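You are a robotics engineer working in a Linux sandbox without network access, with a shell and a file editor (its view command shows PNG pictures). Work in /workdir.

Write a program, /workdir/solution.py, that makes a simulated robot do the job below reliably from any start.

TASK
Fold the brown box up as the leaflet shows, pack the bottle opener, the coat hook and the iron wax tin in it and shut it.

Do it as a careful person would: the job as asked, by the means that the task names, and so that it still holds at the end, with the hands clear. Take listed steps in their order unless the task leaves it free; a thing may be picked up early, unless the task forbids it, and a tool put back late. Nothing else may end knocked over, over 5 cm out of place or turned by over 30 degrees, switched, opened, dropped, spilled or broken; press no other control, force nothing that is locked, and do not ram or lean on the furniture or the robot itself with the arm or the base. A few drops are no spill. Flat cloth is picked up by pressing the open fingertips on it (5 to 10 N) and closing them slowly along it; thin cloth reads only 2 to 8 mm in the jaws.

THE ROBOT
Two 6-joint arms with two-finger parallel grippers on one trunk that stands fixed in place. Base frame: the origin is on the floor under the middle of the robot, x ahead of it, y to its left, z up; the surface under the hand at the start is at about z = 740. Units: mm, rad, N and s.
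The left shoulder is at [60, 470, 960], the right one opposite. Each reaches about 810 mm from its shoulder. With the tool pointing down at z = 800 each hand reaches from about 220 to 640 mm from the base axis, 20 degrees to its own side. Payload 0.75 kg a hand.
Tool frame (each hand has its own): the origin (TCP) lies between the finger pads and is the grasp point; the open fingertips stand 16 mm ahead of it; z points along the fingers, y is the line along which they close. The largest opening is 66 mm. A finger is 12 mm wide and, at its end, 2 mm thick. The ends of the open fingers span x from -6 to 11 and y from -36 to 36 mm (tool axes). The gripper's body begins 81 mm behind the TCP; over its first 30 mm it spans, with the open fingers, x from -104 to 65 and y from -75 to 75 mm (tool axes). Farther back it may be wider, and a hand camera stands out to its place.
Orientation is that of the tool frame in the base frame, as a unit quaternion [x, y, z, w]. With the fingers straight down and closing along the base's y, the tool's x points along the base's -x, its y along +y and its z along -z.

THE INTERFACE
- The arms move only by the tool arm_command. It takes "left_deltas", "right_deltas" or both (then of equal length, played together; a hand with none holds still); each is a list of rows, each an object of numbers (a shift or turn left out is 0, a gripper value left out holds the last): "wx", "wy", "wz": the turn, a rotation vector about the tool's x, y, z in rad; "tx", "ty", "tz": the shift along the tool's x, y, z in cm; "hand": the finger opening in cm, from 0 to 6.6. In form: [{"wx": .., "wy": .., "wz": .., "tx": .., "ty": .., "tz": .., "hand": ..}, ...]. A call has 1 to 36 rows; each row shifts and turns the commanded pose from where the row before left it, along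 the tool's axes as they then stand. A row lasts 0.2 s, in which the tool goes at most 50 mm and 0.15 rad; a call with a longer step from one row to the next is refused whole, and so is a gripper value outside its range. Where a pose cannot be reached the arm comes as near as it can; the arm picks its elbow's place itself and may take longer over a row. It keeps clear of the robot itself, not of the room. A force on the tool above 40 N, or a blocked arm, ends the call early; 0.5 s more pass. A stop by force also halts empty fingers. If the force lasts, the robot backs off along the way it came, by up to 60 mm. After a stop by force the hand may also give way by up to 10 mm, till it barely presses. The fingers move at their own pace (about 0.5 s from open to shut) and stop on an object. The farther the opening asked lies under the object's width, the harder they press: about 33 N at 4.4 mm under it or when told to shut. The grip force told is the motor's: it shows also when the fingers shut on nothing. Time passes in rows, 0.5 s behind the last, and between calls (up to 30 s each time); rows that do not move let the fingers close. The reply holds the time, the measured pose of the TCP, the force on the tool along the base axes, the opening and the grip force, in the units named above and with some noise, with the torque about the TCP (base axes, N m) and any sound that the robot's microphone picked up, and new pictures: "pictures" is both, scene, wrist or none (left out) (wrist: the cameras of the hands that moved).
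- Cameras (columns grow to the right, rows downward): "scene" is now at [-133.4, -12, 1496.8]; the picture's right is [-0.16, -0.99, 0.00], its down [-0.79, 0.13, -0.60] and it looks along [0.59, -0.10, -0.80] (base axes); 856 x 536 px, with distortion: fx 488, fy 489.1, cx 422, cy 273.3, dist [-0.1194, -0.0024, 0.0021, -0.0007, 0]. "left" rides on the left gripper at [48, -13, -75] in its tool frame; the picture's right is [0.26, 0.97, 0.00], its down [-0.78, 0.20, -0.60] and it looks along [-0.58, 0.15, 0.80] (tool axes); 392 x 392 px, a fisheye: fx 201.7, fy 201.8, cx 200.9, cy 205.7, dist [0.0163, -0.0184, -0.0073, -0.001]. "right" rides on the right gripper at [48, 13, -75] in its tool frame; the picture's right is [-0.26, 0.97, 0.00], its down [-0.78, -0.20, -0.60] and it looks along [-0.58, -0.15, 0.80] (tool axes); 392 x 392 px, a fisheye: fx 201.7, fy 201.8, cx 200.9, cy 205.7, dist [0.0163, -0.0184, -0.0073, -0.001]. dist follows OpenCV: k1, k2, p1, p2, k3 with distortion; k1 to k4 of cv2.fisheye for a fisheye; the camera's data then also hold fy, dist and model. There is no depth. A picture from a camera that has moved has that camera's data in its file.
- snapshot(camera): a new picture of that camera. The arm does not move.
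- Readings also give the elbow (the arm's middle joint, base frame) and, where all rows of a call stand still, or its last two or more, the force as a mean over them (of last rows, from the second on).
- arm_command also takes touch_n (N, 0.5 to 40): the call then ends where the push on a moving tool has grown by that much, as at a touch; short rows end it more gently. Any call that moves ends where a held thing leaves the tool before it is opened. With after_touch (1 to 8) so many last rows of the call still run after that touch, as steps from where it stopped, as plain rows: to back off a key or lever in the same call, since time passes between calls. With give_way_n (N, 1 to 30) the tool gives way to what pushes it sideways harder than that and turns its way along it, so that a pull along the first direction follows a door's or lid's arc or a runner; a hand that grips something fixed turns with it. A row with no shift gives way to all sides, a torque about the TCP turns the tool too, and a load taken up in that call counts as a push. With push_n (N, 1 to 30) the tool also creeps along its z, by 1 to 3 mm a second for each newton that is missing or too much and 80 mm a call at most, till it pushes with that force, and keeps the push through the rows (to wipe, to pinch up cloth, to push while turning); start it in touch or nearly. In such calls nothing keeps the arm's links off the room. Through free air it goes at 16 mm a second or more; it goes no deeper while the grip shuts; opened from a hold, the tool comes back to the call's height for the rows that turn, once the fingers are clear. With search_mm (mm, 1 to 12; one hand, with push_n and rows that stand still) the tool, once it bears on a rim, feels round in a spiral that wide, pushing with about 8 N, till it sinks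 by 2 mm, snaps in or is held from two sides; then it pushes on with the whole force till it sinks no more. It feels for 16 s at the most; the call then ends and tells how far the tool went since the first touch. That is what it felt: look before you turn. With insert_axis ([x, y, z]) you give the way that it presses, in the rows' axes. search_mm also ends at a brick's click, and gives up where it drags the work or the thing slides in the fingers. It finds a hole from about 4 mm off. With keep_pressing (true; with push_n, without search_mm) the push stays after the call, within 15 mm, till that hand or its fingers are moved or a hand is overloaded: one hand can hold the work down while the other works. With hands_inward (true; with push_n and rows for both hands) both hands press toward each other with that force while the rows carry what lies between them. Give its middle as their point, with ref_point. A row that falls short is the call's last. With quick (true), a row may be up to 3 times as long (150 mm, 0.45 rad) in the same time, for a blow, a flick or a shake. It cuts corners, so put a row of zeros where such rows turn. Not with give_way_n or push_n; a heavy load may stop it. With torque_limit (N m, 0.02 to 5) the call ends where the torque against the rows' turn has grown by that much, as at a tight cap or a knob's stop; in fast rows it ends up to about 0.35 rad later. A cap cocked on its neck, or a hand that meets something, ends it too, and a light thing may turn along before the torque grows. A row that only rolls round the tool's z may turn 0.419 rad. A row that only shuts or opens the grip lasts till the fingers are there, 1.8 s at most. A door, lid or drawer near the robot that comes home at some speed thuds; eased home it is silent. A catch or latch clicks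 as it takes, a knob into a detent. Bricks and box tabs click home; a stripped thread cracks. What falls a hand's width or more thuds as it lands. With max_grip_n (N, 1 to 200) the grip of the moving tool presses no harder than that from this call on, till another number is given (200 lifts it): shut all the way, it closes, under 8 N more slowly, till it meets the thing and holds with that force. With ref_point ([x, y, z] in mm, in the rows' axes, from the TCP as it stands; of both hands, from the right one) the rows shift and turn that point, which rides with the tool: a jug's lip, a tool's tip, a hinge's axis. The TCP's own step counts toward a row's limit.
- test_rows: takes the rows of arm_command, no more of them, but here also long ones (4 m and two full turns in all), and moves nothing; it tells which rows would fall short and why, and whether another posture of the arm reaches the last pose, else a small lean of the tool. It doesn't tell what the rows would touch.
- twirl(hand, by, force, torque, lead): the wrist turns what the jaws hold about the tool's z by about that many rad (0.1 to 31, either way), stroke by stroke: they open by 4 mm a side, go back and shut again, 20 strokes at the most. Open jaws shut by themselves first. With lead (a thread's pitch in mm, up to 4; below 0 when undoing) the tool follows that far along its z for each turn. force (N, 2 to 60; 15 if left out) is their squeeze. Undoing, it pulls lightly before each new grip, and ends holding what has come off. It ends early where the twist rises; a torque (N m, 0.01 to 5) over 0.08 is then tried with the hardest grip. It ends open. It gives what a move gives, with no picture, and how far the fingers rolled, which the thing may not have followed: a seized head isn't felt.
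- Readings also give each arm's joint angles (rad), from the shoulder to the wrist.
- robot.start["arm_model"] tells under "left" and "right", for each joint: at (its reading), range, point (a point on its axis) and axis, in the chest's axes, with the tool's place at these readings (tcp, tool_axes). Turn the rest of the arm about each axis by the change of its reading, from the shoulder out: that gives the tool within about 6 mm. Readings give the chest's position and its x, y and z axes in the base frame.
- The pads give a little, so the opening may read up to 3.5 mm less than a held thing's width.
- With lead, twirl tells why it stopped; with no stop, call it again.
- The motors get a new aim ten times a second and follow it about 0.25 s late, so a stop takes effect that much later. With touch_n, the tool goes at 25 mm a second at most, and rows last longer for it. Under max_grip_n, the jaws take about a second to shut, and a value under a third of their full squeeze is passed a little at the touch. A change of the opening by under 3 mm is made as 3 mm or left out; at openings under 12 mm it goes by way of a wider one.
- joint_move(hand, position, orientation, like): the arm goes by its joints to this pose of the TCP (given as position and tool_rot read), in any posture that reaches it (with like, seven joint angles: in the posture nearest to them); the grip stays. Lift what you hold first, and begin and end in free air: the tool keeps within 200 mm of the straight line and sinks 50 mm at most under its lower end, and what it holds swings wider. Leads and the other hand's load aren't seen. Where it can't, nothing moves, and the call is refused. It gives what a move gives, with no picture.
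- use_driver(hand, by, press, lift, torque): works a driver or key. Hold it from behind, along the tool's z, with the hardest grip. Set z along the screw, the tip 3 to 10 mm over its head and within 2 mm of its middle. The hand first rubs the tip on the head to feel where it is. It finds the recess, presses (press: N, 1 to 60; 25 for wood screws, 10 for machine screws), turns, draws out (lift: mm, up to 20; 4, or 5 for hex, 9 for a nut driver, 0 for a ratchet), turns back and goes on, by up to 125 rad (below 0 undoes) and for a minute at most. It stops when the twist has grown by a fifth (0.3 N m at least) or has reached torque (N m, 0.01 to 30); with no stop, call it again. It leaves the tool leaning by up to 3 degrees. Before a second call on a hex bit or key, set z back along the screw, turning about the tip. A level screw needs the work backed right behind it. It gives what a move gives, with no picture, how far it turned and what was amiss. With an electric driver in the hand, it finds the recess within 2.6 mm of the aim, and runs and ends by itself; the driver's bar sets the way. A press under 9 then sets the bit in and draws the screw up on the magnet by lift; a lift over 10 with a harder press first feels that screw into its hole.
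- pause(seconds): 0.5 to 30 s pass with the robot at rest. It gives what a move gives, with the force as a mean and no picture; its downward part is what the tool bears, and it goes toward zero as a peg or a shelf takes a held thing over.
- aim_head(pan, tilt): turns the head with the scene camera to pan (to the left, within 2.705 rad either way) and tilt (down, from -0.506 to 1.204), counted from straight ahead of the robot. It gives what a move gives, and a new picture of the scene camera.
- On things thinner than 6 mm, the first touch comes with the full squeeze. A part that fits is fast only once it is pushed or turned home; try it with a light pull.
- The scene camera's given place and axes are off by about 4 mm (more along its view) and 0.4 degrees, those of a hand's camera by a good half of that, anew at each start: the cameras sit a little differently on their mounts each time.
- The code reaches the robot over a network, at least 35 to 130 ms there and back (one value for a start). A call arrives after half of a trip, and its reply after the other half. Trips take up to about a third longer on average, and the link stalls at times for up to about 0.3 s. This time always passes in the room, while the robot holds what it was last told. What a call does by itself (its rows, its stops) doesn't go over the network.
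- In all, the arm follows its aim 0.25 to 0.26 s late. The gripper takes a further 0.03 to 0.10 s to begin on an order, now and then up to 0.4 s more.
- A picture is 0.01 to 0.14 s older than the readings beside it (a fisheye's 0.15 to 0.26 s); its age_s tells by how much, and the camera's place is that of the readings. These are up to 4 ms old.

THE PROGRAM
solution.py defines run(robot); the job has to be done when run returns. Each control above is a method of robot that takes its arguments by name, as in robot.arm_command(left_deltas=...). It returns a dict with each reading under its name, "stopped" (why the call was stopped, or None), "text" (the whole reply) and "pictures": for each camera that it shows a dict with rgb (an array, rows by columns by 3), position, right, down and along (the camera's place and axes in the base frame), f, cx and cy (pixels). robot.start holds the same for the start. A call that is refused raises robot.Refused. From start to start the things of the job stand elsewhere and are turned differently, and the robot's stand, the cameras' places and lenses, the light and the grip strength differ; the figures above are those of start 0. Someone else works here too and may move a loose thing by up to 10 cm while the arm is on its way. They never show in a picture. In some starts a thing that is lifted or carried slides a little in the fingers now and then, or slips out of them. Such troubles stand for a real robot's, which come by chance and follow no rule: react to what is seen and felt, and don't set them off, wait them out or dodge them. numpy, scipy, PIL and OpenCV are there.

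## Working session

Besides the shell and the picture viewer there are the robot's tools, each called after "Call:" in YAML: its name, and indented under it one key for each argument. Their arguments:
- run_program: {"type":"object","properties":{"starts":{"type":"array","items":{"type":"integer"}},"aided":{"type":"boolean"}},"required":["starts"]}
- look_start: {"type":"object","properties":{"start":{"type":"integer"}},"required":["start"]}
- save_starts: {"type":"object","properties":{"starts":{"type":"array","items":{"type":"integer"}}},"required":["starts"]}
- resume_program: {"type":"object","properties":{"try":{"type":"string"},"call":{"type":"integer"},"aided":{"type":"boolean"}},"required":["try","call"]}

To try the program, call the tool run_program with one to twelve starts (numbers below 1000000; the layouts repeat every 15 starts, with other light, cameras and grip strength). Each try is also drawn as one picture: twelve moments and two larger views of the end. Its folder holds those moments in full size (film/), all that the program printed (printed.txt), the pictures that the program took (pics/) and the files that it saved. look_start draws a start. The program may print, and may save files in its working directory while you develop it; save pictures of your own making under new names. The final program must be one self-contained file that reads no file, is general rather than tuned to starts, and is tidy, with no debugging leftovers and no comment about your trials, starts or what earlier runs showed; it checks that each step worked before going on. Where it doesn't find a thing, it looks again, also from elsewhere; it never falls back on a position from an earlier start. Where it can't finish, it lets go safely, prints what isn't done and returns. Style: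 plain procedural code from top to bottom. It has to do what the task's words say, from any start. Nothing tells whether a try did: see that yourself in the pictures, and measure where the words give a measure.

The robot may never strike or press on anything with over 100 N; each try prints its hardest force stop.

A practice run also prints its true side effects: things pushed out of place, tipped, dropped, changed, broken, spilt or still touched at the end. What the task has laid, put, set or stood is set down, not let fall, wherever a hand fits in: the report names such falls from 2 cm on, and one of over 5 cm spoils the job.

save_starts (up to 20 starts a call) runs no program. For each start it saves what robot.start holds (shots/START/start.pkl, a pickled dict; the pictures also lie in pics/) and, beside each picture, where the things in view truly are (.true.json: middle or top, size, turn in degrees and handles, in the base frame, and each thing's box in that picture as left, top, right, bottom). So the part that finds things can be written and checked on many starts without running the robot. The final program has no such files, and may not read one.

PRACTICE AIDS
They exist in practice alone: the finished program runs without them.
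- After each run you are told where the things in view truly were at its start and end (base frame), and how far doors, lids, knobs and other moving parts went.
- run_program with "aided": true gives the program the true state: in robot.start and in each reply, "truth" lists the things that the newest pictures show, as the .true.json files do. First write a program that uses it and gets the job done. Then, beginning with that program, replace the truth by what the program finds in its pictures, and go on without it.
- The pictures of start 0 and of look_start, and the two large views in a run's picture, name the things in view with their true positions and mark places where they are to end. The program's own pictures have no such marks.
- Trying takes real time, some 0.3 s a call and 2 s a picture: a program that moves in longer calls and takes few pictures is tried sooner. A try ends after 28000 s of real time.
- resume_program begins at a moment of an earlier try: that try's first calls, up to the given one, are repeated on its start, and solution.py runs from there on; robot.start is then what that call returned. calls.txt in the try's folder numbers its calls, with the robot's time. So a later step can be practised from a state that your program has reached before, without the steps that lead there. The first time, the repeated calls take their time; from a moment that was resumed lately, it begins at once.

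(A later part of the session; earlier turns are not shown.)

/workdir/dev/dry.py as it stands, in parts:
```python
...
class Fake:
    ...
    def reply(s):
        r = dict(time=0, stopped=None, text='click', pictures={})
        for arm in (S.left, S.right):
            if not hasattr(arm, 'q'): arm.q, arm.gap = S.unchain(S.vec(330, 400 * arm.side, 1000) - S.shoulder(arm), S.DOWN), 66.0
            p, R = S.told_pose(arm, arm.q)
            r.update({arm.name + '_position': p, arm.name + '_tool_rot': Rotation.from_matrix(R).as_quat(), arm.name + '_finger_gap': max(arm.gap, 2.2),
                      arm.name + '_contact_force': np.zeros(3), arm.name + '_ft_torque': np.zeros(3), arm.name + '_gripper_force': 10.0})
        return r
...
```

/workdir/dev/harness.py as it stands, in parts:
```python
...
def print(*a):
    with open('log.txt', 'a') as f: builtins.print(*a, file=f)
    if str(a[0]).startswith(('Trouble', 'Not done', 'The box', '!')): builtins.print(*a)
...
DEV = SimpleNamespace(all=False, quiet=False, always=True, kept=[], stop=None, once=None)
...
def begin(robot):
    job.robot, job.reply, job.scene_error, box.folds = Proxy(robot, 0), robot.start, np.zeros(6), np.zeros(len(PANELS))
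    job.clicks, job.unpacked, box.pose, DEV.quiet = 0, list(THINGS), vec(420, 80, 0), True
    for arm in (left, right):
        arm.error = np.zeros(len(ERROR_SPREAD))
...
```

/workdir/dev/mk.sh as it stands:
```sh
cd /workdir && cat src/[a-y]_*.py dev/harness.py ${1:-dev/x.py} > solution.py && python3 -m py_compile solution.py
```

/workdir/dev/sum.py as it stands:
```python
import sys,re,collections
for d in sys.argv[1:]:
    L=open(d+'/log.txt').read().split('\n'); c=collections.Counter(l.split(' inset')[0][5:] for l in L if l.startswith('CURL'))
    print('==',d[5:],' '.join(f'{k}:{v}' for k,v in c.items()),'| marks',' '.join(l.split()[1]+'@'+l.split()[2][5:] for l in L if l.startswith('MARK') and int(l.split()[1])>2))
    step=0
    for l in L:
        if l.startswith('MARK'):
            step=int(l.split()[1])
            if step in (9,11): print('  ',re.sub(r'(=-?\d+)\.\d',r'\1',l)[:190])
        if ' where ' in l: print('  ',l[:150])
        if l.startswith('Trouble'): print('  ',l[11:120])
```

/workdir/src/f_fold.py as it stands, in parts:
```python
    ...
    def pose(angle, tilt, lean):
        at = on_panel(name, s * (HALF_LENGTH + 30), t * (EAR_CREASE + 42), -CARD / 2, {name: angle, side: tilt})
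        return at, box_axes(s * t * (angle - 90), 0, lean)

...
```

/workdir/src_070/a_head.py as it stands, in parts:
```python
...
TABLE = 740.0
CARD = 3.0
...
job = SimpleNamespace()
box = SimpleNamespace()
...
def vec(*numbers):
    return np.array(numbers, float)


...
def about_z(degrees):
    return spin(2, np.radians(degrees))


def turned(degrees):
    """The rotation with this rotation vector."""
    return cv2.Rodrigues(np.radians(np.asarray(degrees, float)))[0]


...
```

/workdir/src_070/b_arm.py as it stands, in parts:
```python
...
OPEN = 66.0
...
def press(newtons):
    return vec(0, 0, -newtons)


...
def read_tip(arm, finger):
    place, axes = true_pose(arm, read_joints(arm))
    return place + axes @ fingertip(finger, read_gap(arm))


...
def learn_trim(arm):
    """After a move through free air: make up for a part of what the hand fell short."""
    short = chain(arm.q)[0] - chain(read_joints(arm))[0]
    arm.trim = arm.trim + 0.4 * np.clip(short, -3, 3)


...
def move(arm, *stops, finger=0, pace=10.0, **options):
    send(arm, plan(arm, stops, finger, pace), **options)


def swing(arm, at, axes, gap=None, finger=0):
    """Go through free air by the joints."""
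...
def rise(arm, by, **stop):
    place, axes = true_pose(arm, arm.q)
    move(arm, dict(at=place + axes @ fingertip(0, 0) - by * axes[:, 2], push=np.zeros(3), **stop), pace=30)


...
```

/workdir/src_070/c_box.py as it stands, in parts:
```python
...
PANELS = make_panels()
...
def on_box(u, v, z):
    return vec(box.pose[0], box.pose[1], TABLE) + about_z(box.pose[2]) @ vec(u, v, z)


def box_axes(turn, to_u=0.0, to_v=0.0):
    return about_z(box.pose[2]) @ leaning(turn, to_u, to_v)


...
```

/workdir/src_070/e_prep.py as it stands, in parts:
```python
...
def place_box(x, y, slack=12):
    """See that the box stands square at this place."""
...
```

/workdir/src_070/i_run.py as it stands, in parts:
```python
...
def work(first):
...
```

Call:
run_program:
  starts: [15,16,19,22,23]
  aided: true

```text
start 15: the program ran to its end; ended at 1260 s after 697 calls; force stops 0; side effects: none; picture: runs/074_start15/film.png
truly, at the start (base frame, mm): brown box middle [433.0, 10.0, 741.0], turned -1.0 degrees; bottle opener middle [263.0, -197.0, 748.0], turned 95.0 degrees; brown box inside top [433.0, 11.0, 743.0], turned -1.0 degrees; coat hook middle [492.0, -203.0, 749.0], turned 150.0 degrees; iron wax tin middle [345.0, -226.0, 749.0], turned 75.0 degrees; brown box left side middle [317.0, 11.0, 741.0], turned to 0.0 degrees (shut 90.0, open 0.0); brown box left back ear middle [318.0, 111.0, 741.0], turned to 0.0 degrees (shut 90.0, open 0.0); brown box back wall middle [434.0, 111.0, 741.0], turned to -0.0 degrees (shut 90.0, open 0.0); brown box left front ear middle [316.0, -92.0, 741.0], turned to -0.0 degrees (shut 90.0, open 0.0); brown box left lid wing middle [329.0, 211.0, 741.0], turned to 0.0 degrees (shut 90.0, open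 0.0); brown box front wall middle [432.0, -92.0, 741.0], turned to -0.0 degrees (shut 90.0, open 0.0); brown box lid middle [435.0, 207.0, 741.0], turned to 0.0 degrees (shut 90.0, open 0.0); brown box wall top middle [431.0, -120.0, 741.0], turned to -0.0 degrees (shut 90.0, open 0.0); brown box right side middle [549.0, 8.0, 741.0], turned to 0.0 degrees (shut 90.0, open 0.0); brown box right back ear middle [550.0, 109.0, 741.0], turned to 0.0 degrees (shut 90.0, open 0.0); brown box inner wall middle [431.0, -147.0, 741.0], turned to -0.0 degrees (shut 90.0, open 0.0)
truly, at the end (base frame, mm): brown box middle [339.0, 34.0, 741.0], turned 0.0 degrees; bottle opener middle [291.0, 36.0, 751.0], turned 89.0 degrees; brown box inside top [339.0, 35.0, 743.0], turned 0.0 degrees; coat hook middle [363.0, 39.0, 752.0], turned -90.0 degrees; iron wax tin middle [337.0, 18.0, 752.0], turned 165.0 degrees; brown box back wall middle [340.0, 111.0, 766.0], turned to 87.6 degrees (shut 90.0, open 0.0); brown box left back ear middle [276.0, 108.0, 766.0], turned to 89.4 degrees (shut 90.0, open 0.0); brown box right back ear middle [404.0, 107.0, 766.0], turned to 89.4 degrees (shut 90.0, open 0.0); scrap tray middle [377.0, -730.0, 752.0], turned -90.0 degrees; brown box lid middle [340.0, 41.0, 787.0], turned to 95.0 degrees (shut 90.0, open 0.0); brown box wall top middle [339.0, -40.0, 791.0], turned to 84.1 degrees (shut 90.0, open 0.0); brown box front wall middle [339.0, -43.0, 766.0], turned to 89.4 degrees (shut 90.0, open 0.0); brown box left lid wing middle [253.0, 39.0, 768.0], turned to 90.7 degrees (shut 90.0, open 0.0); brown box inner wall middle [339.0, -36.0, 767.0], turned to 95.0 degrees (shut 90.0, open 0.0); brown box right lid wing middle [426.0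, 38.0, 768.0], turned to 91.1 degrees (shut 90.0, open 0.0); brown box left side middle [248.0, 34.0, 766.0], turned to 89.8 degrees (shut 90.0, open 0.0)
truly, parts that move: brown box left side turns from 90 (shut) to 0 (open) degrees: 0 at the start, 0 to 151.4 on the way, 89.8 at the end; brown box left back ear turns from 90 (shut) to 0 (open) degrees: 0 at the start, -42.1 to 157.8 on the way, 89.4 at the end; brown box back wall turns from 90 (shut) to 0 (open) degrees: -0 at the start, -1 to 90.6 on the way, 87.6 at the end; brown box left front ear turns from 90 (shut) to 0 (open) degrees: -0 at the start, -41.6 to 147.2 on the way, 89.6 at the end; brown box left lid wing turns from 90 (shut) to 0 (open) degrees: 0 at the start, 0 to 153.6 on the way, 90.7 at the end; brown box front wall turns from 90 (shut) to 0 (open) degrees: -0 at the start, -0.8 to 90.5 on the way, 89.4 at the end; brown box lid turns from 90 (shut) to 0 (open) degrees: 0 at the start, -0.2 to 95.1 on the way, 95 at the end; brown box wall top turns from 90 (shut) to 0 (open) degrees: -0 at the start, -0.2 to 98.2 on the way, 84.1 at the end
The box is folded, packed and shut.

start 16: the program ran to its end; ended at 1064 s after 596 calls; force stops 0; side effects: gift box lid is still touched; gift box left dust is still touched; picture: runs/074_start16/film.png
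truly, at the start (base frame, mm): brown box middle [424.0, 103.0, 741.0], turned 31.0 degrees; bottle opener middle [426.0, -146.0, 748.0], turned -125.0 degrees; brown box inside top [423.0, 105.0, 743.0], turned 31.0 degrees; coat hook middle [578.0, -239.0, 749.0], turned -35.0 degrees; iron wax tin middle [378.0, -281.0, 749.0], turned 72.0 degrees; brown box left side middle [324.0, 44.0, 741.0], turned to 0.0 degrees (shut 90.0, open 0.0); brown box left back ear middle [273.0, 130.0, 741.0], turned to 0.0 degrees (shut 90.0, open 0.0); brown box back wall middle [372.0, 190.0, 741.0], turned to -0.0 degrees (shut 90.0, open 0.0); brown box left front ear middle [377.0, -44.0, 741.0], turned to -0.0 degrees (shut 90.0, open 0.0); brown box left lid wing middle [230.0, 221.0, 741.0], turned to 0.0 degrees (shut 90.0, open 0.0); brown box front wall middle [476.0, 16.0, 741.0], turned to -0.0 degrees (shut 90.0, open 0.0); brown box lid middle [323.0, 273.0, 741.0], turned to -0.0 degrees (shut 90.0, open 0.0); brown box wall top middle [490.0, -8.0, 741.0], turned to -0.0 degrees (shut 90.0, open 0.0); brown box right side middle [524.0, 163.0, 741.0], turned to 0.0 degrees (shut 90.0, open 0.0); brown box right back ear middle [472.0, 249.0, 741.0], turned to 0.0 degrees (shut 90.0, open 0.0); brown box inner wall middle [504.0, -31.0, 741.0], turned to -0.0 degrees (shut 90.0, open 0.0)
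truly, at the end (base frame, mm): brown box middle [550.0, 468.0, 1047.0], turned 80.0 degrees; bottle opener middle [409.0, -141.0, 748.0], turned -138.0 degrees; brown box inside top [549.0, 466.0, 1047.0], turned 80.0 degrees; coat hook middle [578.0, -239.0, 749.0], turned -35.0 degrees; iron wax tin middle [378.0, -281.0, 749.0], turned 72.0 degrees; brown box left lid wing middle [344.0, 425.0, 965.0], turned to 24.5 degrees (shut 90.0, open 0.0); brown box lid middle [353.0, 471.0, 1059.0], turned to -2.1 degrees (shut 90.0, open 0.0); brown box lid flap middle [270.0, 459.0, 1069.0], turned to 54.6 degrees (shut 90.0, open 0.0); brown box left back ear middle [475.0, 420.0, 1001.0], turned to 91.7 degrees (shut 90.0, open 0.0); brown box back wall middle [449.0, 467.0, 1054.0], turned to -1.8 degrees (shut 90.0, open 0.0); brown box right lid wing middle [357.0, 510.0, 1157.0], turned to 0.5 degrees (shut 90.0, open 0.0); brown box right back ear middle [483.0, 467.0, 1121.0], turned to 92.5 degrees (shut 90.0, open 0.0); brown box left side middle [546.0, 411.0, 971.0], turned to 89.9 degrees (shut 90.0, open 0.0); brown box right side middle [557.0, 479.0, 1141.0], turned to 89.3 degrees (shut 90.0, open 0.0); brown box inner wall middle [621.0, 445.0, 1051.0], turned to 98.5 degrees (shut 90.0, open 0.0); brown box wall top middle [626.0, 423.0, 1060.0], turned to 80.5 degrees (shut 90.0, open 0.0)
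truly, parts that move: brown box left side turns from 90 (shut) to 0 (open) degrees: 0 at the start, 0 to 153.9 on the way, 89.9 at the end; brown box left back ear turns from 90 (shut) to 0 (open) degrees: 0 at the start, -50.9 to 157 on the way, 91.7 at the end; brown box back wall turns from 90 (shut) to 0 (open) degrees: -0 at the start, -2.2 to 0.6 on the way, -1.8 at the end; brown box left front ear turns from 90 (shut) to 0 (open) degrees: -0 at the start, -50.4 to 148.5 on the way, 89.6 at the end; brown box left lid wing turns from 90 (shut) to 0 (open) degrees: 0 at the start, -0.3 to 73.5 on the way, 24.5 at the end; brown box front wall turns from 90 (shut) to 0 (open) degrees: -0 at the start, -2.8 to 90.5 on the way, 89.5 at the end; brown box lid turns from 90 (shut) to 0 (open) degrees: -0 at the start, -3.9 to 0.3 on the way, -2.1 at the end; brown box wall top turns from 90 (shut) to 0 (open) degrees: -0 at the start, -0.1 to 98.3 on the way, 80.5 at the end
Trouble in folding the flap and wings: the left hand cannot reach [ 434. -232.  842.]
Trouble in folding the flap and wings: the left hand cannot reach [ 310. -433.  842.]
Trouble in folding the flap and wings: the left hand cannot reach [ 313. -433.  842.]
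Trouble in folding the flap and wings: the left hand cannot reach [ 316. -433.  842.]
Trouble in folding the flap and wings: the left hand cannot reach [ 314. -433.  842.]
Trouble in folding the flap and wings: the left hand cannot reach [ 316. -433.  842.]
Not done: folding the flap and wings, raising the rear wall, packing the things, shutting the lid

start 19: the program ran to its end; ended at 1554 s after 842 calls; force stops 0; side effects: none; picture: runs/074_start19/film.png
truly, at the start (base frame, mm): brown box middle [441.0, 74.0, 741.0], turned 15.0 degrees; bottle opener middle [479.0, -175.0, 748.0], turned 7.0 degrees; brown box inside top [441.0, 76.0, 743.0], turned 15.0 degrees; coat hook middle [613.0, -243.0, 749.0], turned 113.0 degrees; iron wax tin middle [413.0, -295.0, 749.0], turned 102.0 degrees; brown box left back ear middle [303.0, 142.0, 741.0], turned to 0.0 degrees (shut 90.0, open 0.0); brown box left side middle [329.0, 44.0, 741.0], turned to 0.0 degrees (shut 90.0, open 0.0); brown box back wall middle [415.0, 172.0, 741.0], turned to -0.0 degrees (shut 90.0, open 0.0); brown box left lid wing middle [288.0, 241.0, 741.0], turned to 0.0 degrees (shut 90.0, open 0.0); brown box left front ear middle [356.0, -55.0, 741.0], turned to -0.0 degrees (shut 90.0, open 0.0); brown box lid middle [391.0, 265.0, 741.0], turned to 0.0 degrees (shut 90.0, open 0.0); brown box front wall middle [467.0, -24.0, 741.0], turned to -0.0 degrees (shut 90.0, open 0.0); brown box wall top middle [475.0, -51.0, 741.0], turned to -0.0 degrees (shut 90.0, open 0.0); brown box right back ear middle [528.0, 201.0, 741.0], turned to 0.0 degrees (shut 90.0, open 0.0); brown box right side middle [554.0, 104.0, 741.0], turned to 0.0 degrees (shut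 90.0, open 0.0); brown box inner wall middle [482.0, -77.0, 741.0], turned to -0.0 degrees (shut 90.0, open 0.0)
truly, at the end (base frame, mm): brown box middle [343.0, 42.0, 741.0], turned 0.0 degrees; bottle opener middle [295.0, 44.0, 751.0], turned 90.0 degrees; brown box inside top [343.0, 44.0, 743.0], turned 0.0 degrees; iron wax tin middle [344.0, 24.0, 752.0], turned -167.0 degrees; brown box back wall middle [343.0, 119.0, 766.0], turned to 88.1 degrees (shut 90.0, open 0.0); brown box left back ear middle [279.0, 115.0, 766.0], turned to 90.6 degrees (shut 90.0, open 0.0); brown box right back ear middle [407.0, 115.0, 766.0], turned to 90.7 degrees (shut 90.0, open 0.0); brown box lid middle [343.0, 49.0, 787.0], turned to 94.4 degrees (shut 90.0, open 0.0); brown box wall top middle [343.0, -32.0, 791.0], turned to 81.3 degrees (shut 90.0, open 0.0); brown box left lid wing middle [257.0, 46.0, 769.0], turned to 91.8 degrees (shut 90.0, open 0.0); brown box front wall middle [343.0, -35.0, 766.0], turned to 89.5 degrees (shut 90.0, open 0.0); brown box left side middle [251.0, 42.0, 766.0], turned to 89.7 degrees (shut 90.0, open 0.0); brown box inner wall middle [343.0, -28.0, 767.0], turned to 97.7 degrees (shut 90.0, open 0.0); brown box right lid wing middle [430.0, 46.0, 769.0], turned to 90.3 degrees (shut 90.0, open 0.0); scrap tray middle [477.0, -730.0, 752.0], turned -90.0 degrees; brown box right side middle [435.0, 42.0, 766.0], turned to 89.7 degrees (shut 90.0, open 0.0)
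truly, parts that move: brown box left back ear turns from 90 (shut) to 0 (open) degrees: 0 at the start, -31.9 to 157.4 on the way, 90.6 at the end; brown box left side turns from 90 (shut) to 0 (open) degrees: 0 at the start, 0 to 148.8 on the way, 89.7 at the end; brown box back wall turns from 90 (shut) to 0 (open) degrees: -0 at the start, -1 to 90.6 on the way, 88.1 at the end; brown box left lid wing turns from 90 (shut) to 0 (open) degrees: 0 at the start, 0 to 154.8 on the way, 91.8 at the end; brown box left front ear turns from 90 (shut) to 0 (open) degrees: -0 at the start, -31.3 to 147.9 on the way, 89.6 at the end; brown box lid turns from 90 (shut) to 0 (open) degrees: 0 at the start, -0.2 to 94.4 on the way, 94.4 at the end; brown box front wall turns from 90 (shut) to 0 (open) degrees: -0 at the start, -0.8 to 90.6 on the way, 89.5 at the end; brown box wall top turns from 90 (shut) to 0 (open) degrees: -0 at the start, -0.2 to 98.4 on the way, 81.3 at the end
The box is folded, packed and shut.

start 22: the program ran to its end; ended at 1582 s after 868 calls; force stops 0; side effects: none; picture: runs/074_start22/film.png
truly, at the start (base frame, mm): brown box middle [323.0, 109.0, 741.0], turned 2.0 degrees; bottle opener middle [255.0, -104.0, 748.0], turned 165.0 degrees; brown box inside top [323.0, 111.0, 743.0], turned 2.0 degrees; coat hook middle [462.0, -233.0, 749.0], turned 172.0 degrees; iron wax tin middle [338.0, -226.0, 749.0], turned -113.0 degrees; brown box left side middle [207.0, 106.0, 741.0], turned to 0.0 degrees (shut 90.0, open 0.0); brown box back wall middle [320.0, 211.0, 741.0], turned to -0.0 degrees (shut 90.0, open 0.0); brown box front wall middle [326.0, 8.0, 741.0], turned to -0.0 degrees (shut 90.0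, open 0.0); brown box left back ear middle [204.0, 206.0, 741.0], turned to 0.0 degrees (shut 90.0, open 0.0); brown box left front ear middle [211.0, 3.0, 741.0], turned to -0.0 degrees (shut 90.0, open 0.0); brown box wall top middle [327.0, -20.0, 741.0], turned to -0.0 degrees (shut 90.0, open 0.0); brown box inner wall middle [328.0, -47.0, 741.0], turned to -0.0 degrees (shut 90.0, open 0.0); brown box right side middle [439.0, 113.0, 741.0], turned to 0.0 degrees (shut 90.0, open 0.0); brown box right back ear middle [436.0, 214.0, 741.0], turned to 0.0 degrees (shut 90.0, open 0.0); brown box right front ear middle [442.0, 11.0, 741.0], turned to -0.0 degrees (shut 90.0, open 0.0); brown box lid middle [317.0, 306.0, 741.0], turned to 0.0 degrees (shut 90.0, open 0.0)
truly, at the end (base frame, mm): brown box middle [348.0, 41.0, 741.0], turned 0.0 degrees; bottle opener middle [301.0, 44.0, 751.0], turned 90.0 degrees; brown box inside top [348.0, 43.0, 743.0], turned 0.0 degrees; coat hook middle [373.0, 46.0, 752.0], turned -90.0 degrees; iron wax tin middle [347.0, 23.0, 752.0], turned -22.0 degrees; brown box back wall middle [348.0, 119.0, 766.0], turned to 87.6 degrees (shut 90.0, open 0.0); brown box left back ear middle [284.0, 114.0, 766.0], turned to 89.8 degrees (shut 90.0, open 0.0); brown box right back ear middle [413.0, 114.0, 766.0], turned to 89.4 degrees (shut 90.0, open 0.0); scrap tray middle [377.0, -680.0, 752.0], turned -90.0 degrees; brown box lid middle [348.0, 48.0, 787.0], turned to 95.0 degrees (shut 90.0, open 0.0); brown box wall top middle [348.0, -33.0, 791.0], turned to 81.0 degrees (shut 90.0, open 0.0); brown box left lid wing middle [262.0, 46.0, 768.0], turned to 91.2 degrees (shut 90.0, open 0.0); brown box right lid wing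 middle [433.0, 45.0, 768.0], turned to 95.6 degrees (shut 90.0, open 0.0); brown box front wall middle [348.0, -36.0, 766.0], turned to 89.5 degrees (shut 90.0, open 0.0); brown box left side middle [257.0, 41.0, 766.0], turned to 89.7 degrees (shut 90.0, open 0.0); brown box inner wall middle [348.0, -29.0, 767.0], turned to 98.0 degrees (shut 90.0, open 0.0)
truly, parts that move: brown box left side turns from 90 (shut) to 0 (open) degrees: 0 at the start, 0 to 148.1 on the way, 89.7 at the end; brown box back wall turns from 90 (shut) to 0 (open) degrees: -0 at the start, -0.8 to 90.6 on the way, 87.6 at the end; brown box front wall turns from 90 (shut) to 0 (open) degrees: -0 at the start, -0.7 to 90.5 on the way, 89.5 at the end; brown box left back ear turns from 90 (shut) to 0 (open) degrees: 0 at the start, -27.8 to 157.5 on the way, 89.8 at the end; brown box left front ear turns from 90 (shut) to 0 (open) degrees: -0 at the start, -27.8 to 148.3 on the way, 89.6 at the end; brown box wall top turns from 90 (shut) to 0 (open) degrees: -0 at the start, -0.2 to 98.2 on the way, 81 at the end; brown box inner wall turns from 90 (shut) to 0 (open) degrees: -0 at the start, -1.4 to 109.7 on the way, 98 at the end; brown box right side turns from 90 (shut) to 0 (open) degrees: 0 at the start, 0 to 151.8 on the way, 89.7 at the end
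Trouble in folding the flap and wings: the flap panel does not stay folded
The box is folded, packed and shut.

start 23: the program ran to its end; ended at 1252 s after 693 calls; force stops 0; side effects: none; picture: runs/074_start23/film.png
truly, at the start (base frame, mm): brown box middle [441.0, 164.0, 741.0], turned 0.0 degrees; bottle opener middle [375.0, -138.0, 748.0], turned 12.0 degrees; brown box inside top [441.0, 166.0, 743.0], turned 0.0 degrees; coat hook middle [643.0, -240.0, 749.0], turned 4.0 degrees; iron wax tin middle [375.0, -242.0, 749.0], turned -61.0 degrees; brown box left front ear middle [326.0, 61.0, 741.0], turned to -0.0 degrees (shut 90.0, open 0.0); brown box left side middle [325.0, 164.0, 741.0], turned to 0.0 degrees (shut 90.0, open 0.0); brown box front wall middle [442.0, 63.0, 741.0], turned to -0.0 degrees (shut 90.0, open 0.0); brown box wall top middle [442.0, 35.0, 741.0], turned to -0.0 degrees (shut 90.0, open 0.0); brown box inner wall middle [442.0, 8.0, 741.0], turned to -0.0 degrees (shut 90.0, open 0.0); brown box left back ear middle [325.0, 264.0, 741.0], turned to 0.0 degrees (shut 90.0, open 0.0); brown box back wall middle [441.0, 266.0, 741.0], turned to -0.0 degrees (shut 90.0, open 0.0); brown box right front ear middle [558.0, 63.0, 741.0], turned to -0.0 degrees (shut 90.0, open 0.0); brown box right side middle [557.0, 165.0, 741.0], turned to 0.0 degrees (shut 90.0, open 0.0); brown box left lid wing middle [334.0, 364.0, 741.0], turned to 0.0 degrees (shut 90.0, open 0.0); brown box right back ear middle [557.0, 266.0, 741.0], turned to 0.0 degrees (shut 90.0, open 0.0)
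truly, at the end (base frame, mm): brown box middle [343.0, 43.0, 741.0], turned 0.0 degrees; bottle opener middle [294.0, 46.0, 751.0], turned 89.0 degrees; brown box inside top [343.0, 45.0, 743.0], turned 0.0 degrees; iron wax tin middle [344.0, 25.0, 752.0], turned 30.0 degrees; brown box back wall middle [343.0, 121.0, 766.0], turned to 87.6 degrees (shut 90.0, open 0.0); scrap tray middle [477.0, -630.0, 752.0], turned -90.0 degrees; brown box left back ear middle [279.0, 117.0, 766.0], turned to 89.4 degrees (shut 90.0, open 0.0); brown box right back ear middle [407.0, 117.0, 766.0], turned to 89.5 degrees (shut 90.0, open 0.0); brown box lid middle [343.0, 51.0, 787.0], turned to 95.1 degrees (shut 90.0, open 0.0); brown box wall top middle [343.0, -30.0, 791.0], turned to 81.5 degrees (shut 90.0, open 0.0); brown box left lid wing middle [256.0, 49.0, 768.0], turned to 91.0 degrees (shut 90.0, open 0.0); brown box front wall middle [343.0, -33.0, 766.0], turned to 89.5 degrees (shut 90.0, open 0.0); brown box right lid wing middle [431.0, 48.0, 768.0], turned to 87.9 degrees (shut 90.0, open 0.0); brown box left side middle [251.0, 44.0, 766.0], turned to 89.8 degrees (shut 90.0, open 0.0); brown box inner wall middle [343.0, -26.0, 767.0], turned to 97.7 degrees (shut 90.0, open 0.0); leaflet middle [730.0, 311.0, 873.0], turned -91.0 degrees
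truly, parts that move: brown box left front ear turns from 90 (shut) to 0 (open) degrees: -0 at the start, -45.7 to 147.5 on the way, 89.6 at the end; brown box left side turns from 90 (shut) to 0 (open) degrees: 0 at the start, 0 to 152.5 on the way, 89.8 at the end; brown box front wall turns from 90 (shut) to 0 (open) degrees: -0 at the start, -0.7 to 90.6 on the way, 89.5 at the end; brown box wall top turns from 90 (shut) to 0 (open) degrees: -0 at the start, -0.1 to 98 on the way, 81.5 at the end; brown box inner wall turns from 90 (shut) to 0 (open) degrees: -0 at the start, -1.4 to 109.7 on the way, 97.7 at the end; brown box left back ear turns from 90 (shut) to 0 (open) degrees: 0 at the start, -46.1 to 158.2 on the way, 89.4 at the end; brown box back wall turns from 90 (shut) to 0 (open) degrees: -0 at the start, -1 to 90.6 on the way, 87.6 at the end; brown box right front ear turns from 90 (shut) to 0 (open) degrees: -0 at the start, -27.8 to 147.3 on the way, 89.6 at the end
The box is folded, packed and shut.
```

```bash
cd /workdir; python3 dev/sum.py runs/074_start*
```

```text
== 074_start15 near:4 far:3 top:2 flap:2 near wing:3 far wing:3 | marks 3@83 4@239 5@294 6@356 7@407 8@547 9@577 10@657 11@697
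   MARK 9 call=577 t=1062 box=361,85,0/0/0 back=39 front=89 inner=95 nbe=92 nfe=89 nw=91 near=89 flap=42 fbe=92 ffe=89 fw=91 far=89 top=83
   MARK 11 call=697 t=1260 box=339,34,0/0/0 back=87 front=89 inner=95 nbe=89 nfe=89 nw=90 near=89 lid=95 flap=84 fbe=89 ffe=89 fw=91 far=89 top=84
== 074_start16 near:4 far:4 top:3 flap:4 near wing:2 | marks 3@81 4@254 5@309 6@389 7@441
   folding the flap and wings: the left hand cannot reach [ 434. -232.  842.]
   #557 where ['crease_lid:954', 'fold_over:798', 'place_box:723', 'carry_box:705', 'swing:287'] 
   folding the flap and wings: the left hand cannot reach [ 310. -433.  842.]
   #564 where ['crease_lid:954', 'fold_over:798', 'place_box:723', 'carry_box:705', 'swing:287'] 
   folding the flap and wings: the left hand cannot reach [ 313. -433.  842.]
   #571 where ['crease_lid:954', 'fold_over:798', 'place_box:723', 'carry_box:705', 'swing:287'] 
   folding the flap and wings: the left hand cannot reach [ 316. -433.  842.]
   #578 where ['crease_lid:954', 'fold_over:798', 'place_box:723', 'carry_box:705', 'swing:287'] 
   folding the flap and wings: the left hand cannot reach [ 314. -433.  842.]
   #585 where ['crease_lid:954', 'fold_over:798', 'place_box:723', 'carry_box:705', 'swing:287'] 
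   folding the flap and wings: the left hand cannot reach [ 316. -433.  842.]
   #592 where ['crease_lid:954', 'fold_over:798', 'place_box:723', 'carry_box:705', 'swing:287'] 
== 074_start19 near:4 far:4 top:3 flap:8 near wing:3 far wing:5 | marks 3@83 4@243 5@298 6@383 7@434 8@691 9@721 10@802 11@842
   MARK 9 call=721 t=1345 box=363,92,0/0/0 back=40 front=89 inner=97 nbe=92 nfe=89 nw=91 near=88 flap=39 fbe=92 ffe=89 fw=90 far=88 top=81
   MARK 11 call=842 t=1554 box=343,42,0/0/0 back=88 front=89 inner=97 nbe=90 nfe=89 nw=91 near=89 lid=94 flap=85 fbe=90 ffe=89 fw=90 far=89 top=81
== 074_start22 near:3 far:4 top:2 flap:13 near wing:2 far wing:4 | marks 3@82 4@216 5@271 6@344 7@397 8@717 9@747 10@828 11@868
   folding the flap and wings: the flap panel does not stay folded
   #592 where ['crease_lid:953', 'fold_over:800'] box=375,59,0/-2/0 flap=37.9
   MARK 9 call=747 t=1383 box=365,87,0/0/0 back=38 front=89 inner=98 nbe=92 nfe=89 nw=91 near=88 flap=52 fbe=92 ffe=89 fw=96 far=89 top=80
   MARK 11 call=868 t=1582 box=348,41,0/0/0 back=87 front=89 inner=98 nbe=89 nfe=89 nw=91 near=89 lid=95 flap=84 fbe=89 ffe=89 fw=95 far=89 top=81
== 074_start23 near:4 far:3 top:2 flap:2 near wing:3 far wing:3 | marks 3@81 4@216 5@271 6@335 7@383 8@524 9@554 10@653 11@693
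   MARK 9 call=554 t=1024 box=363,92,0/0/0 back=40 front=89 inner=97 nbe=92 nfe=89 nw=91 near=89 flap=39 fbe=92 ffe=89 fw=87 far=89 top=81
   MARK 11 call=693 t=1252 box=343,43,0/0/0 back=87 front=89 inner=97 nbe=89 nfe=89 nw=91 near=89 lid=95 flap=84 fbe=89 ffe=89 fw=87 far=89 top=81
```

```bash
cd /workdir; awk '/CURL near wing/{n++} n>=1' runs/074_start16/log.txt | grep -v tips | head -34 | cut -c1-170
```

```text
CURL near wing inset 22 stage 0 fold 0 lean 0
 526l [-98 212 2] e[1 1 2] F24 g65.1/0 
 527l [-98 212 1] e[1 1 3] F20 g65.1/0 box=385,65,1/0/0
 528l [-98 212 1] e[1 1 3] F17 g64.9/0 
 529l [-98 212 1] e[-9 1 2] F22 g45.2/1 
 530l [-80 212 20] e[-7 -1 -3] F29 g38.3/0 box=388,61,1/-2/0 nw=1.0
#531 held box=389,61,1/-2/0
#536 seen 445 0.007 0.93 [404.2  67.9   0.1] near wing:3.4 box=403,63,1/0/0
CURL near wing inset 22 stage 0 fold 3 lean 0
 540l [-98 216 2] e[2 -1 -0] F17 g65.7/0 
 541l [-98 216 2] e[2 -1 0] F14 g64.3/9 box=403,64,1/0/0
 542l [-87 216 27] e[3 -1 -5] F22 g49.1/9 nw=73.5
#543 held box=409,60,1/-4/0 nw=36.1
#548 seen 99 0.261 0.40 [400.5  63.6  -1.7] near wing:87.6 box=449,61,130/-2/36 back=-1.9 lid=-3.7
#548 seen 204 0.002 0.87 [525.2  58.8  -2.5] near wing:0.0 
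#557 seen 2 0.497 0.21 [389.   69.8  -2.1] box=363,-152,161/-2/55 nw=28.0
#557 seen 36 0.048 0.82 [ 525.8 -239.4   -4.5] 
Trouble in folding the flap and wings: the left hand cannot reach [ 434. -232.  842.]
#557 where ['crease_lid:954', 'fold_over:798', 'place_box:723', 'carry_box:705', 'swing:287'] 
#564 seen 0 0.971 0.00 [ 525.8 -239.4   -4.5] near wing:116.0 box=552,463,303/82/64 nw=26.0 lid=-2.6
#564 seen 151 0.000 0.96 [ 310.7 -524.8  -89.8] near wing:60.0 
Trouble in folding the flap and wings: the left hand cannot reach [ 310. -433.  842.]
#564 where ['crease_lid:954', 'fold_over:798', 'place_box:723', 'carry_box:705', 'swing:287'] 
#571 seen 122 0.000 0.95 [ 314.1 -525.   -89.3] near wing:61.3 box=551,467,306/80/69 nw=24.5
Trouble in folding the flap and wings: the left hand cannot reach [ 313. -433.  842.]
#571 where ['crease_lid:954', 'fold_over:798', 'place_box:723', 'carry_box:705', 'swing:287'] 
#578 seen 131 0.000 0.95 [ 316.5 -524.9  -89.8] near wing:59.9 box=551,468,305/80/69
Trouble in folding the flap and wings: the left hand cannot reach [ 316. -433.  842.]
#578 where ['crease_lid:954', 'fold_over:798', 'place_box:723', 'carry_box:705', 'swing:287'] 
#585 seen 127 0.000 0.95 [ 315.5 -525.   -89.2] near wing:63.6 box=551,469,305/80/69
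Trouble in folding the flap and wings: the left hand cannot reach [ 314. -433.  842.]
#585 where ['crease_lid:954', 'fold_over:798', 'place_box:723', 'carry_box:705', 'swing:287'] 
#592 seen 137 0.000 0.95 [ 316.5 -524.7  -89.8] near wing:60.7 box=550,469,305/80/69
Trouble in folding the flap and wings: the left hand cannot reach [ 316. -433.  842.]
```

```bash
cd /workdir; python3 dev/curls.py 'CURL (flap|top|near inset|far inset)' runs/074_start19 runs/074_start22 runs/074_start23 | sed -E 's/ l0:/:/; s/(near|far|flap|nw|fw)=//g; s/ @[-0-9.]*//' | cut -c1-150
```

```text
== runs/074_start19
near i14 s0 f1: (3.0 0.3) |43.7/0  => near:-2.4
near i14 s0 f-2: (2.8 -0.2) |62.1/9  |55.2/9 58 => near:22.8
near i16 s0 f23: (2.7 -0.1) |48.5/6 34 |42.6/0 86 => near:48.1 48.2
near i22 s1 f48: |44.4/4 59 |39.3/0 86 |38.4/0 103 |28.3/0 115 |17.9/0 130 |14.5/7 139 |13.6/9 142 |6.2/12 148 => near:89.5 88.6
far i14 s0 f0: (2.5 -0.4) |60.7/9  |40.9/0 4 => far:5.4
far i14 s0 f5: (2.4 -0.4) |60.3/9  |48.3/8 55 => far:26.4 26.1
far i17 s1 f26: |61.0/4  |52.4/4 54 |44.4/4 79 |43.5/9 80 => far:47.6 87.8 46.1
far i22 s1 f48: |56.1/4  |38.9/0 82 |38.9/0 99 |29.2/0 111 |19.1/0 123 |12.2/9 137 |11.0/10 140 |6.0/13 143 => far:88.3 87.0
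top i10 s0 f-0: |66.0/0 t0 (2.7 -0.0) |60.5/9  |50.6/8 i13 t25 => top:6.1 inner=-1.0 top=7.7
top i10 s0 f6: (3.0 0.2) |59.8/9  |49.7/7 i13 92 t30 => top:10.6 inner=-1.4 87.6 top=12.2
top i10 s0 f11: (2.7 0.0) |58.2/9  |48.5/8 i12 t38 => top:16.2 inner=-1.0 top=17.2
flap i22 s0 f-1: (2.3 -0.6) |40.7/0  => flap:3.1
flap i22 s0 f3: (2.3 -0.6) |40.9/0  => flap:2.9
flap i22 s0 f3: (2.5 -0.2) |62.8/9 0 |40.7/0  => flap:4.3
flap i22 s0 f4: (2.4 -0.3) |40.9/0  => flap:3.6
flap i22 s0 f4: (2.3 -0.5) |43.9/0  => flap:3.6
flap i22 s0 f4: (2.4 -0.4) |41.4/0  => flap:5.2
flap i22 s0 f5: (2.3 -0.4) |43.5/0 2 => flap:8.6
flap i22 s0 f9: (2.5 -0.2) |49.9/9 73 => flap:35.2 39.3
== runs/074_start22
near i14 s0 f14: (3.1 0.4) |61.6/8  |43.6/0 6 => near:5.8
near i14 s0 f6: (3.5 0.8) |57.6/9  |51.2/10 63 => near:36.4 34.0
near i20 s1 f36: |58.0/3  |41.6/2 78 |36.4/0 102 |26.8/0 114 |16.8/0 127 |12.8/8 138 |12.0/9 141 |7.6/14 144 => near:89.1 87.7
far i14 s0 f-0: (1.9 -1.0) |62.8/9  |43.6/0 7 => far:7.1
far i14 s0 f7: (2.1 -0.7) |61.6/9  |49.6/8 63 => far:25.7 29.3
far i16 s1 f26: |56.4/6  |43.2/4 62 |32.0/0 87 91 |20.8/0 107 |11.6/0 118 |5.6/0 125 |3.2/10 137 => far:82.6 81.2
far i28 s1 f83: |45.6/0 84 |44.0/0 102 |33.6/0 114 |24.0/0 126 |17.2/7 139 |16.0/8 142 |10.0/13 147 => far:91.5 90.1
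top i10 s0 f0: |64.4/0 t0 (3.6 0.9) |59.2/9  |51.2/7 i14 t26 => top:7.4 inner=-1.4 top=9.0
top i10 s0 f7: (3.4 0.7) |60.0/9  |50.4/9 i13 91 t32 => top:12.6 inner=-1.4 90.8 top=13.5
flap i22 s0 f0: (1.8 -0.8) |61.6/9  |44.0/0  => flap:0.8
flap i22 s0 f1: (1.8 -1.0) |62.0/9  |40.8/0  => flap:0.9
flap i22 s0 f1: (1.9 -0.9) |62.0/10  |41.2/0  => flap:1.9
flap i22 s0 f2: (1.8 -1.0) |61.2/10  |43.2/0  => flap:2.2
flap i22 s0 f2: (1.9 -1.0) |61.2/9  |41.6/0  => flap:-0.0
flap i22 s0 f-0: (1.8 -1.3) |60.8/9  |41.2/0  => flap:0.6
flap i22 s0 f1: (1.7 -1.0) |60.8/10  |44.0/0  => flap:0.6
flap i22 s0 f1: (2.0 -0.7) |61.6/9  |41.2/0  => flap:1.0
flap i22 s0 f1: (2.1 -0.6) |61.6/10  |40.8/0  => flap:2.2
flap i22 s0 f2: (1.7 -1.4) |60.8/10  |43.2/0  => flap:0.6
flap i22 s0 f1: (1.8 -0.8) |61.2/9  |41.6/0 2 => flap:2.5
flap i22 s0 f2: (1.9 -0.9) |61.6/10  |49.2/7 71 => flap:30.6
flap i22 s0 f31: (1.6 -1.2) |45.2/5 48 |40.8/0 93 => flap:52.4 52.6
== runs/074_start23
near i14 s0 f0: (2.8 0.1) |61.2/9  |42.0/0 0 => near:-0.4
near i14 s0 f-0: (2.8 -0.0) |61.6/8  |53.5/8 58 => near:28.3 30.2
near i17 s1 f28: |53.5/5 32 |38.1/1 77 |32.9/0 101 |22.8/0 114 |13.3/0 126 |8.8/11 137 |6.3/14 141 => near:86.3 85.2
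near i28 s1 f86: |47.2/2  |44.1/0  |43.8/0 100 |32.5/0 114 |21.3/0 130 |15.7/9 142 |15.0/8 144 |6.6/18 152 => near:92.0 91.0
far i14 s0 f0: (2.8 0.0) |61.9/9  |45.5/0 8 => far:9.6
far i14 s0 f10: (2.8 0.1) |60.9/9  |50.0/9 65 => far:38.4 34.2
far i21 s1 f38: |58.4/6  |40.6/1 82 |38.8/0 101 |29.4/0 112 |19.9/0 124 |13.3/8 137 |12.6/8 139 |5.9/13 145 => far:89.0 87.6
top i10 s0 f0: |66.1/0 t0 (3.2 0.5) |58.1/10  |50.4/6 i14 t25 => top:6.9 inner=-1.4 top=7.5
top i10 s0 f7: (3.3 0.6) |59.8/10  |50.0/10 i13 t31 => top:12.3 inner=-1.4 top=12.7
flap i22 s0 f-1: (2.2 -0.4) |40.9/0 0 => flap:2.0
flap i22 s0 f2: (2.2 -0.4) |50.8/8 72 => flap:34.4 38.7
```

```bash
cd /workdir; ls runs/074_start16/pics | tail -22 | tr '\n' ' '; ls runs/074_start16/film | tr '\n' ' '; sed -n '541,548p' runs/074_start16/calls.txt | cut -c1-200
```

```text
598_left.json 598_left.png 604_scene.json 604_scene.png 605_left.json 605_left.png 611_scene.json 611_scene.png 612_left.json 612_left.png 618_scene.json 618_scene.png 619_left.json 619_left.png 625_scene.json 625_scene.png 626_left.json 626_left.png 632_scene.json 632_scene.png 633_left.json 633_left.png 00_0s.png 01_74s.png 02_162s.png 03_327s.png 04_442s.png 05_608s.png 06_738s.png 07_827s.png 08_926s.png 09_989s.png 10_1042s.png 11_1064s.png 541 1001.2 s arm_command
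542 1004.3 s arm_command
543 1008.9 s pause
544 1011.9 s arm_command
545 1013.3 s arm_command
546 1014.4 s pause
547 1014.5 s snapshot
548 1014.6 s snapshot
```

```bash
cd /workdir; python3 - <<'E'
import cv2,numpy as np,glob
fs=sorted(glob.glob('runs/074_start16/pics/*.png'))
k=[i for i,f in enumerate(fs) if 'scene' in f]
print([f[-13:] for f in fs[-18:]])
a=cv2.imread(fs[-16]); b=cv2.imread(fs[-15]); c=cv2.imread(fs[-1])
print(a.shape,b.shape)
if a.shape[0]==392: a,b=b,a
a=cv2.resize(a[60:400,200:600],None,fx=1.5,fy=1.5); b=cv2.resize(b,(510,510)); c=cv2.resize(c,(510,510))
cv2.imwrite('/tmp/m.png',np.hstack([a,b,c]))
E
```

```text
['562_scene.png', '/563_left.png', '576_scene.png', '/577_left.png', '588_scene.png', '/589_left.png', '597_scene.png', '/598_left.png', '604_scene.png', '/605_left.png', '611_scene.png', '/612_left.png', '618_scene.png', '/619_left.png', '625_scene.png', '/626_left.png', '632_scene.png', '/633_left.png']
(536, 856, 3) (392, 392, 3)
```

View /tmp/m.png

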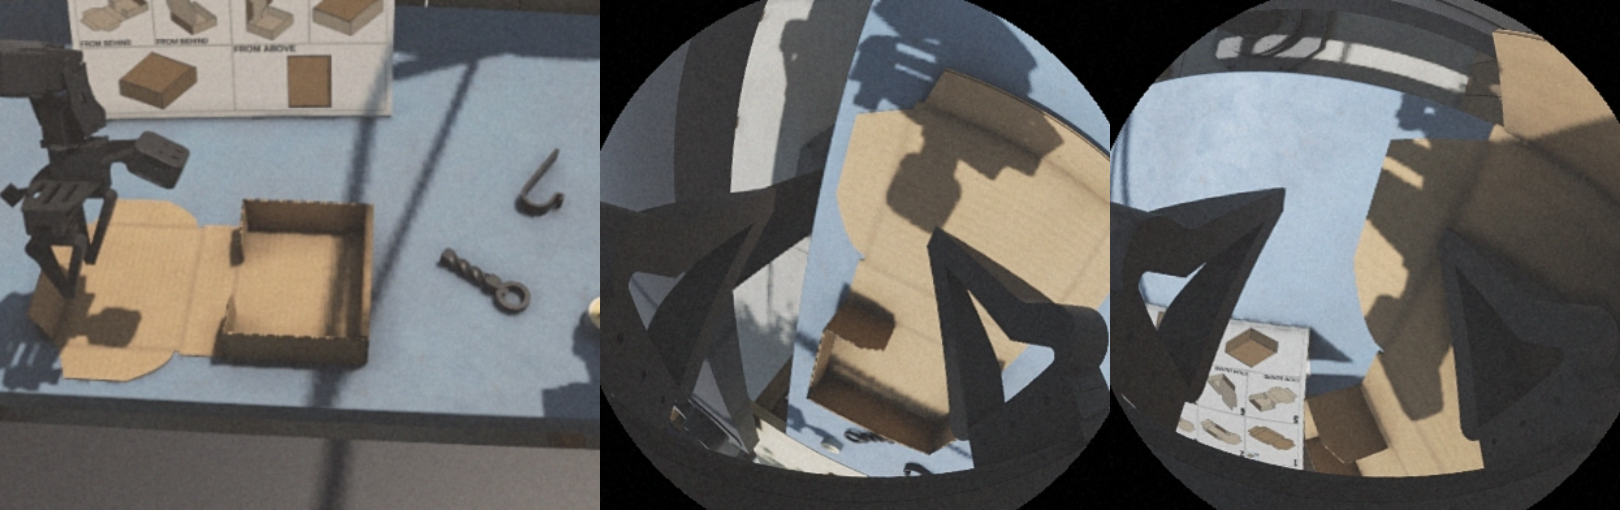

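```bash
cd /workdir; python3 - <<'E'
import cv2,numpy as np,glob
p='runs/074_start16/pics/'
a=cv2.imread(p+'588_scene.png'); b=cv2.imread(p+'589_left.png')
a=cv2.resize(a[40:380,120:520],None,fx=1.5,fy=1.5); b=cv2.resize(b[80:300,170:390],(510,510))
cv2.imwrite('/tmp/m.png',np.hstack([a,b]))
E
```

```text
(no output)
```

View /tmp/m.png

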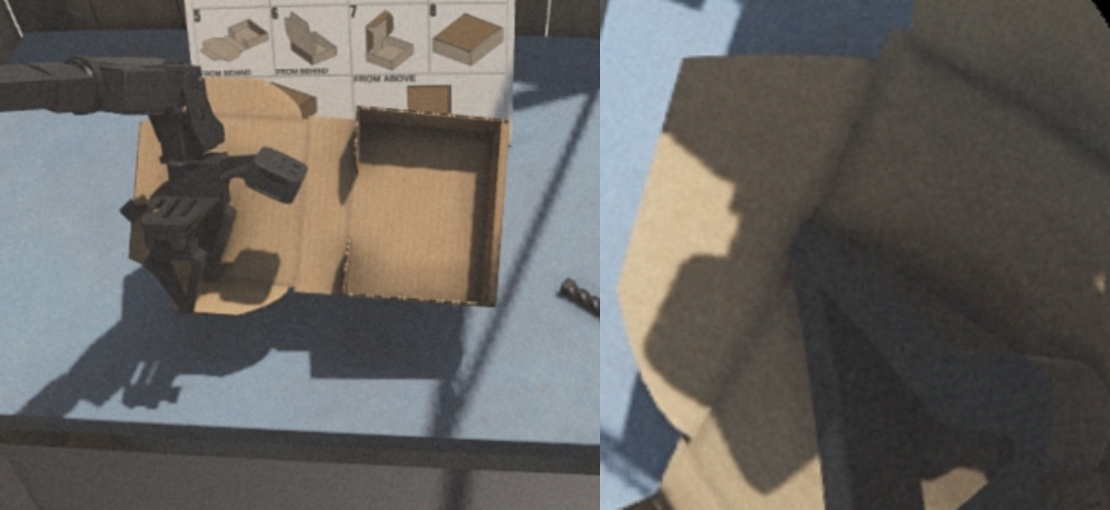

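```bash
cd /workdir; cat > dev/x.py <<'E'
def sweep(name, along, length, inset):
    _, crease, (du, dv), _ = PANELS[name]
    pin, turn = -(du + dv), -90 * abs(du)
    at = on_box(crease[0] - inset * du + along * abs(dv), crease[1] - inset * dv + along * abs(du), CARD)
    inward = about_z(box.pose[2]) @ vec(-du, -dv, 0)
    axis = about_z(box.pose[2]) @ vec(dv, -du, 0)
    rolled = lambda angle: turned(axis * angle) @ box_axes(turn)
    swing(left, at + vec(0, 0, 85) - 5 * inward, rolled(5), OPEN, pin)
    move(left, dict(at=at + vec(0, 0, 8) - 5 * inward, axes=rolled(0)), finger=pin, pace=20)
    learn_trim(left)
    move(left, dict(at=at + vec(0, 0, 4)), finger=pin, pace=4)
    move(left, dict(at=at), dict(push=press(19)), finger=pin, pace=4)
    print('SWEEP', name)
    for a in [*np.arange(-1, -6.1, -0.625), *np.arange(-5.375, -0.9, 0.625)]:
        move(left, dict(at=at, axes=rolled(a)), finger=pin)
        p, o = read_tip(left, pin)[2] - TABLE, read_tip(left, -pin)[2] - TABLE
        print(f'  {a:.1f} pin {p:.2f} out {o:.2f} drop {p - o:.2f} F {job.reply["left_contact_force"][2]:.0f} M {np.array(job.reply["left_ft_torque"]) @ axis:.2f}')
    move(left, dict(push=press(0)), finger=pin)
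    rise(left, 90)
def run(robot):
    begin(robot); DEV.stop = "folding the sides"; work(0)
    place_box(385, 70, 14)
    sweep("flap", 0, 39.2, 22)
    sweep("far wing", 212, 39.8, 22)
    sweep("near wing", 212, 39.8, 22)
E
sh dev/mk.sh
```

```text
(no output)
```

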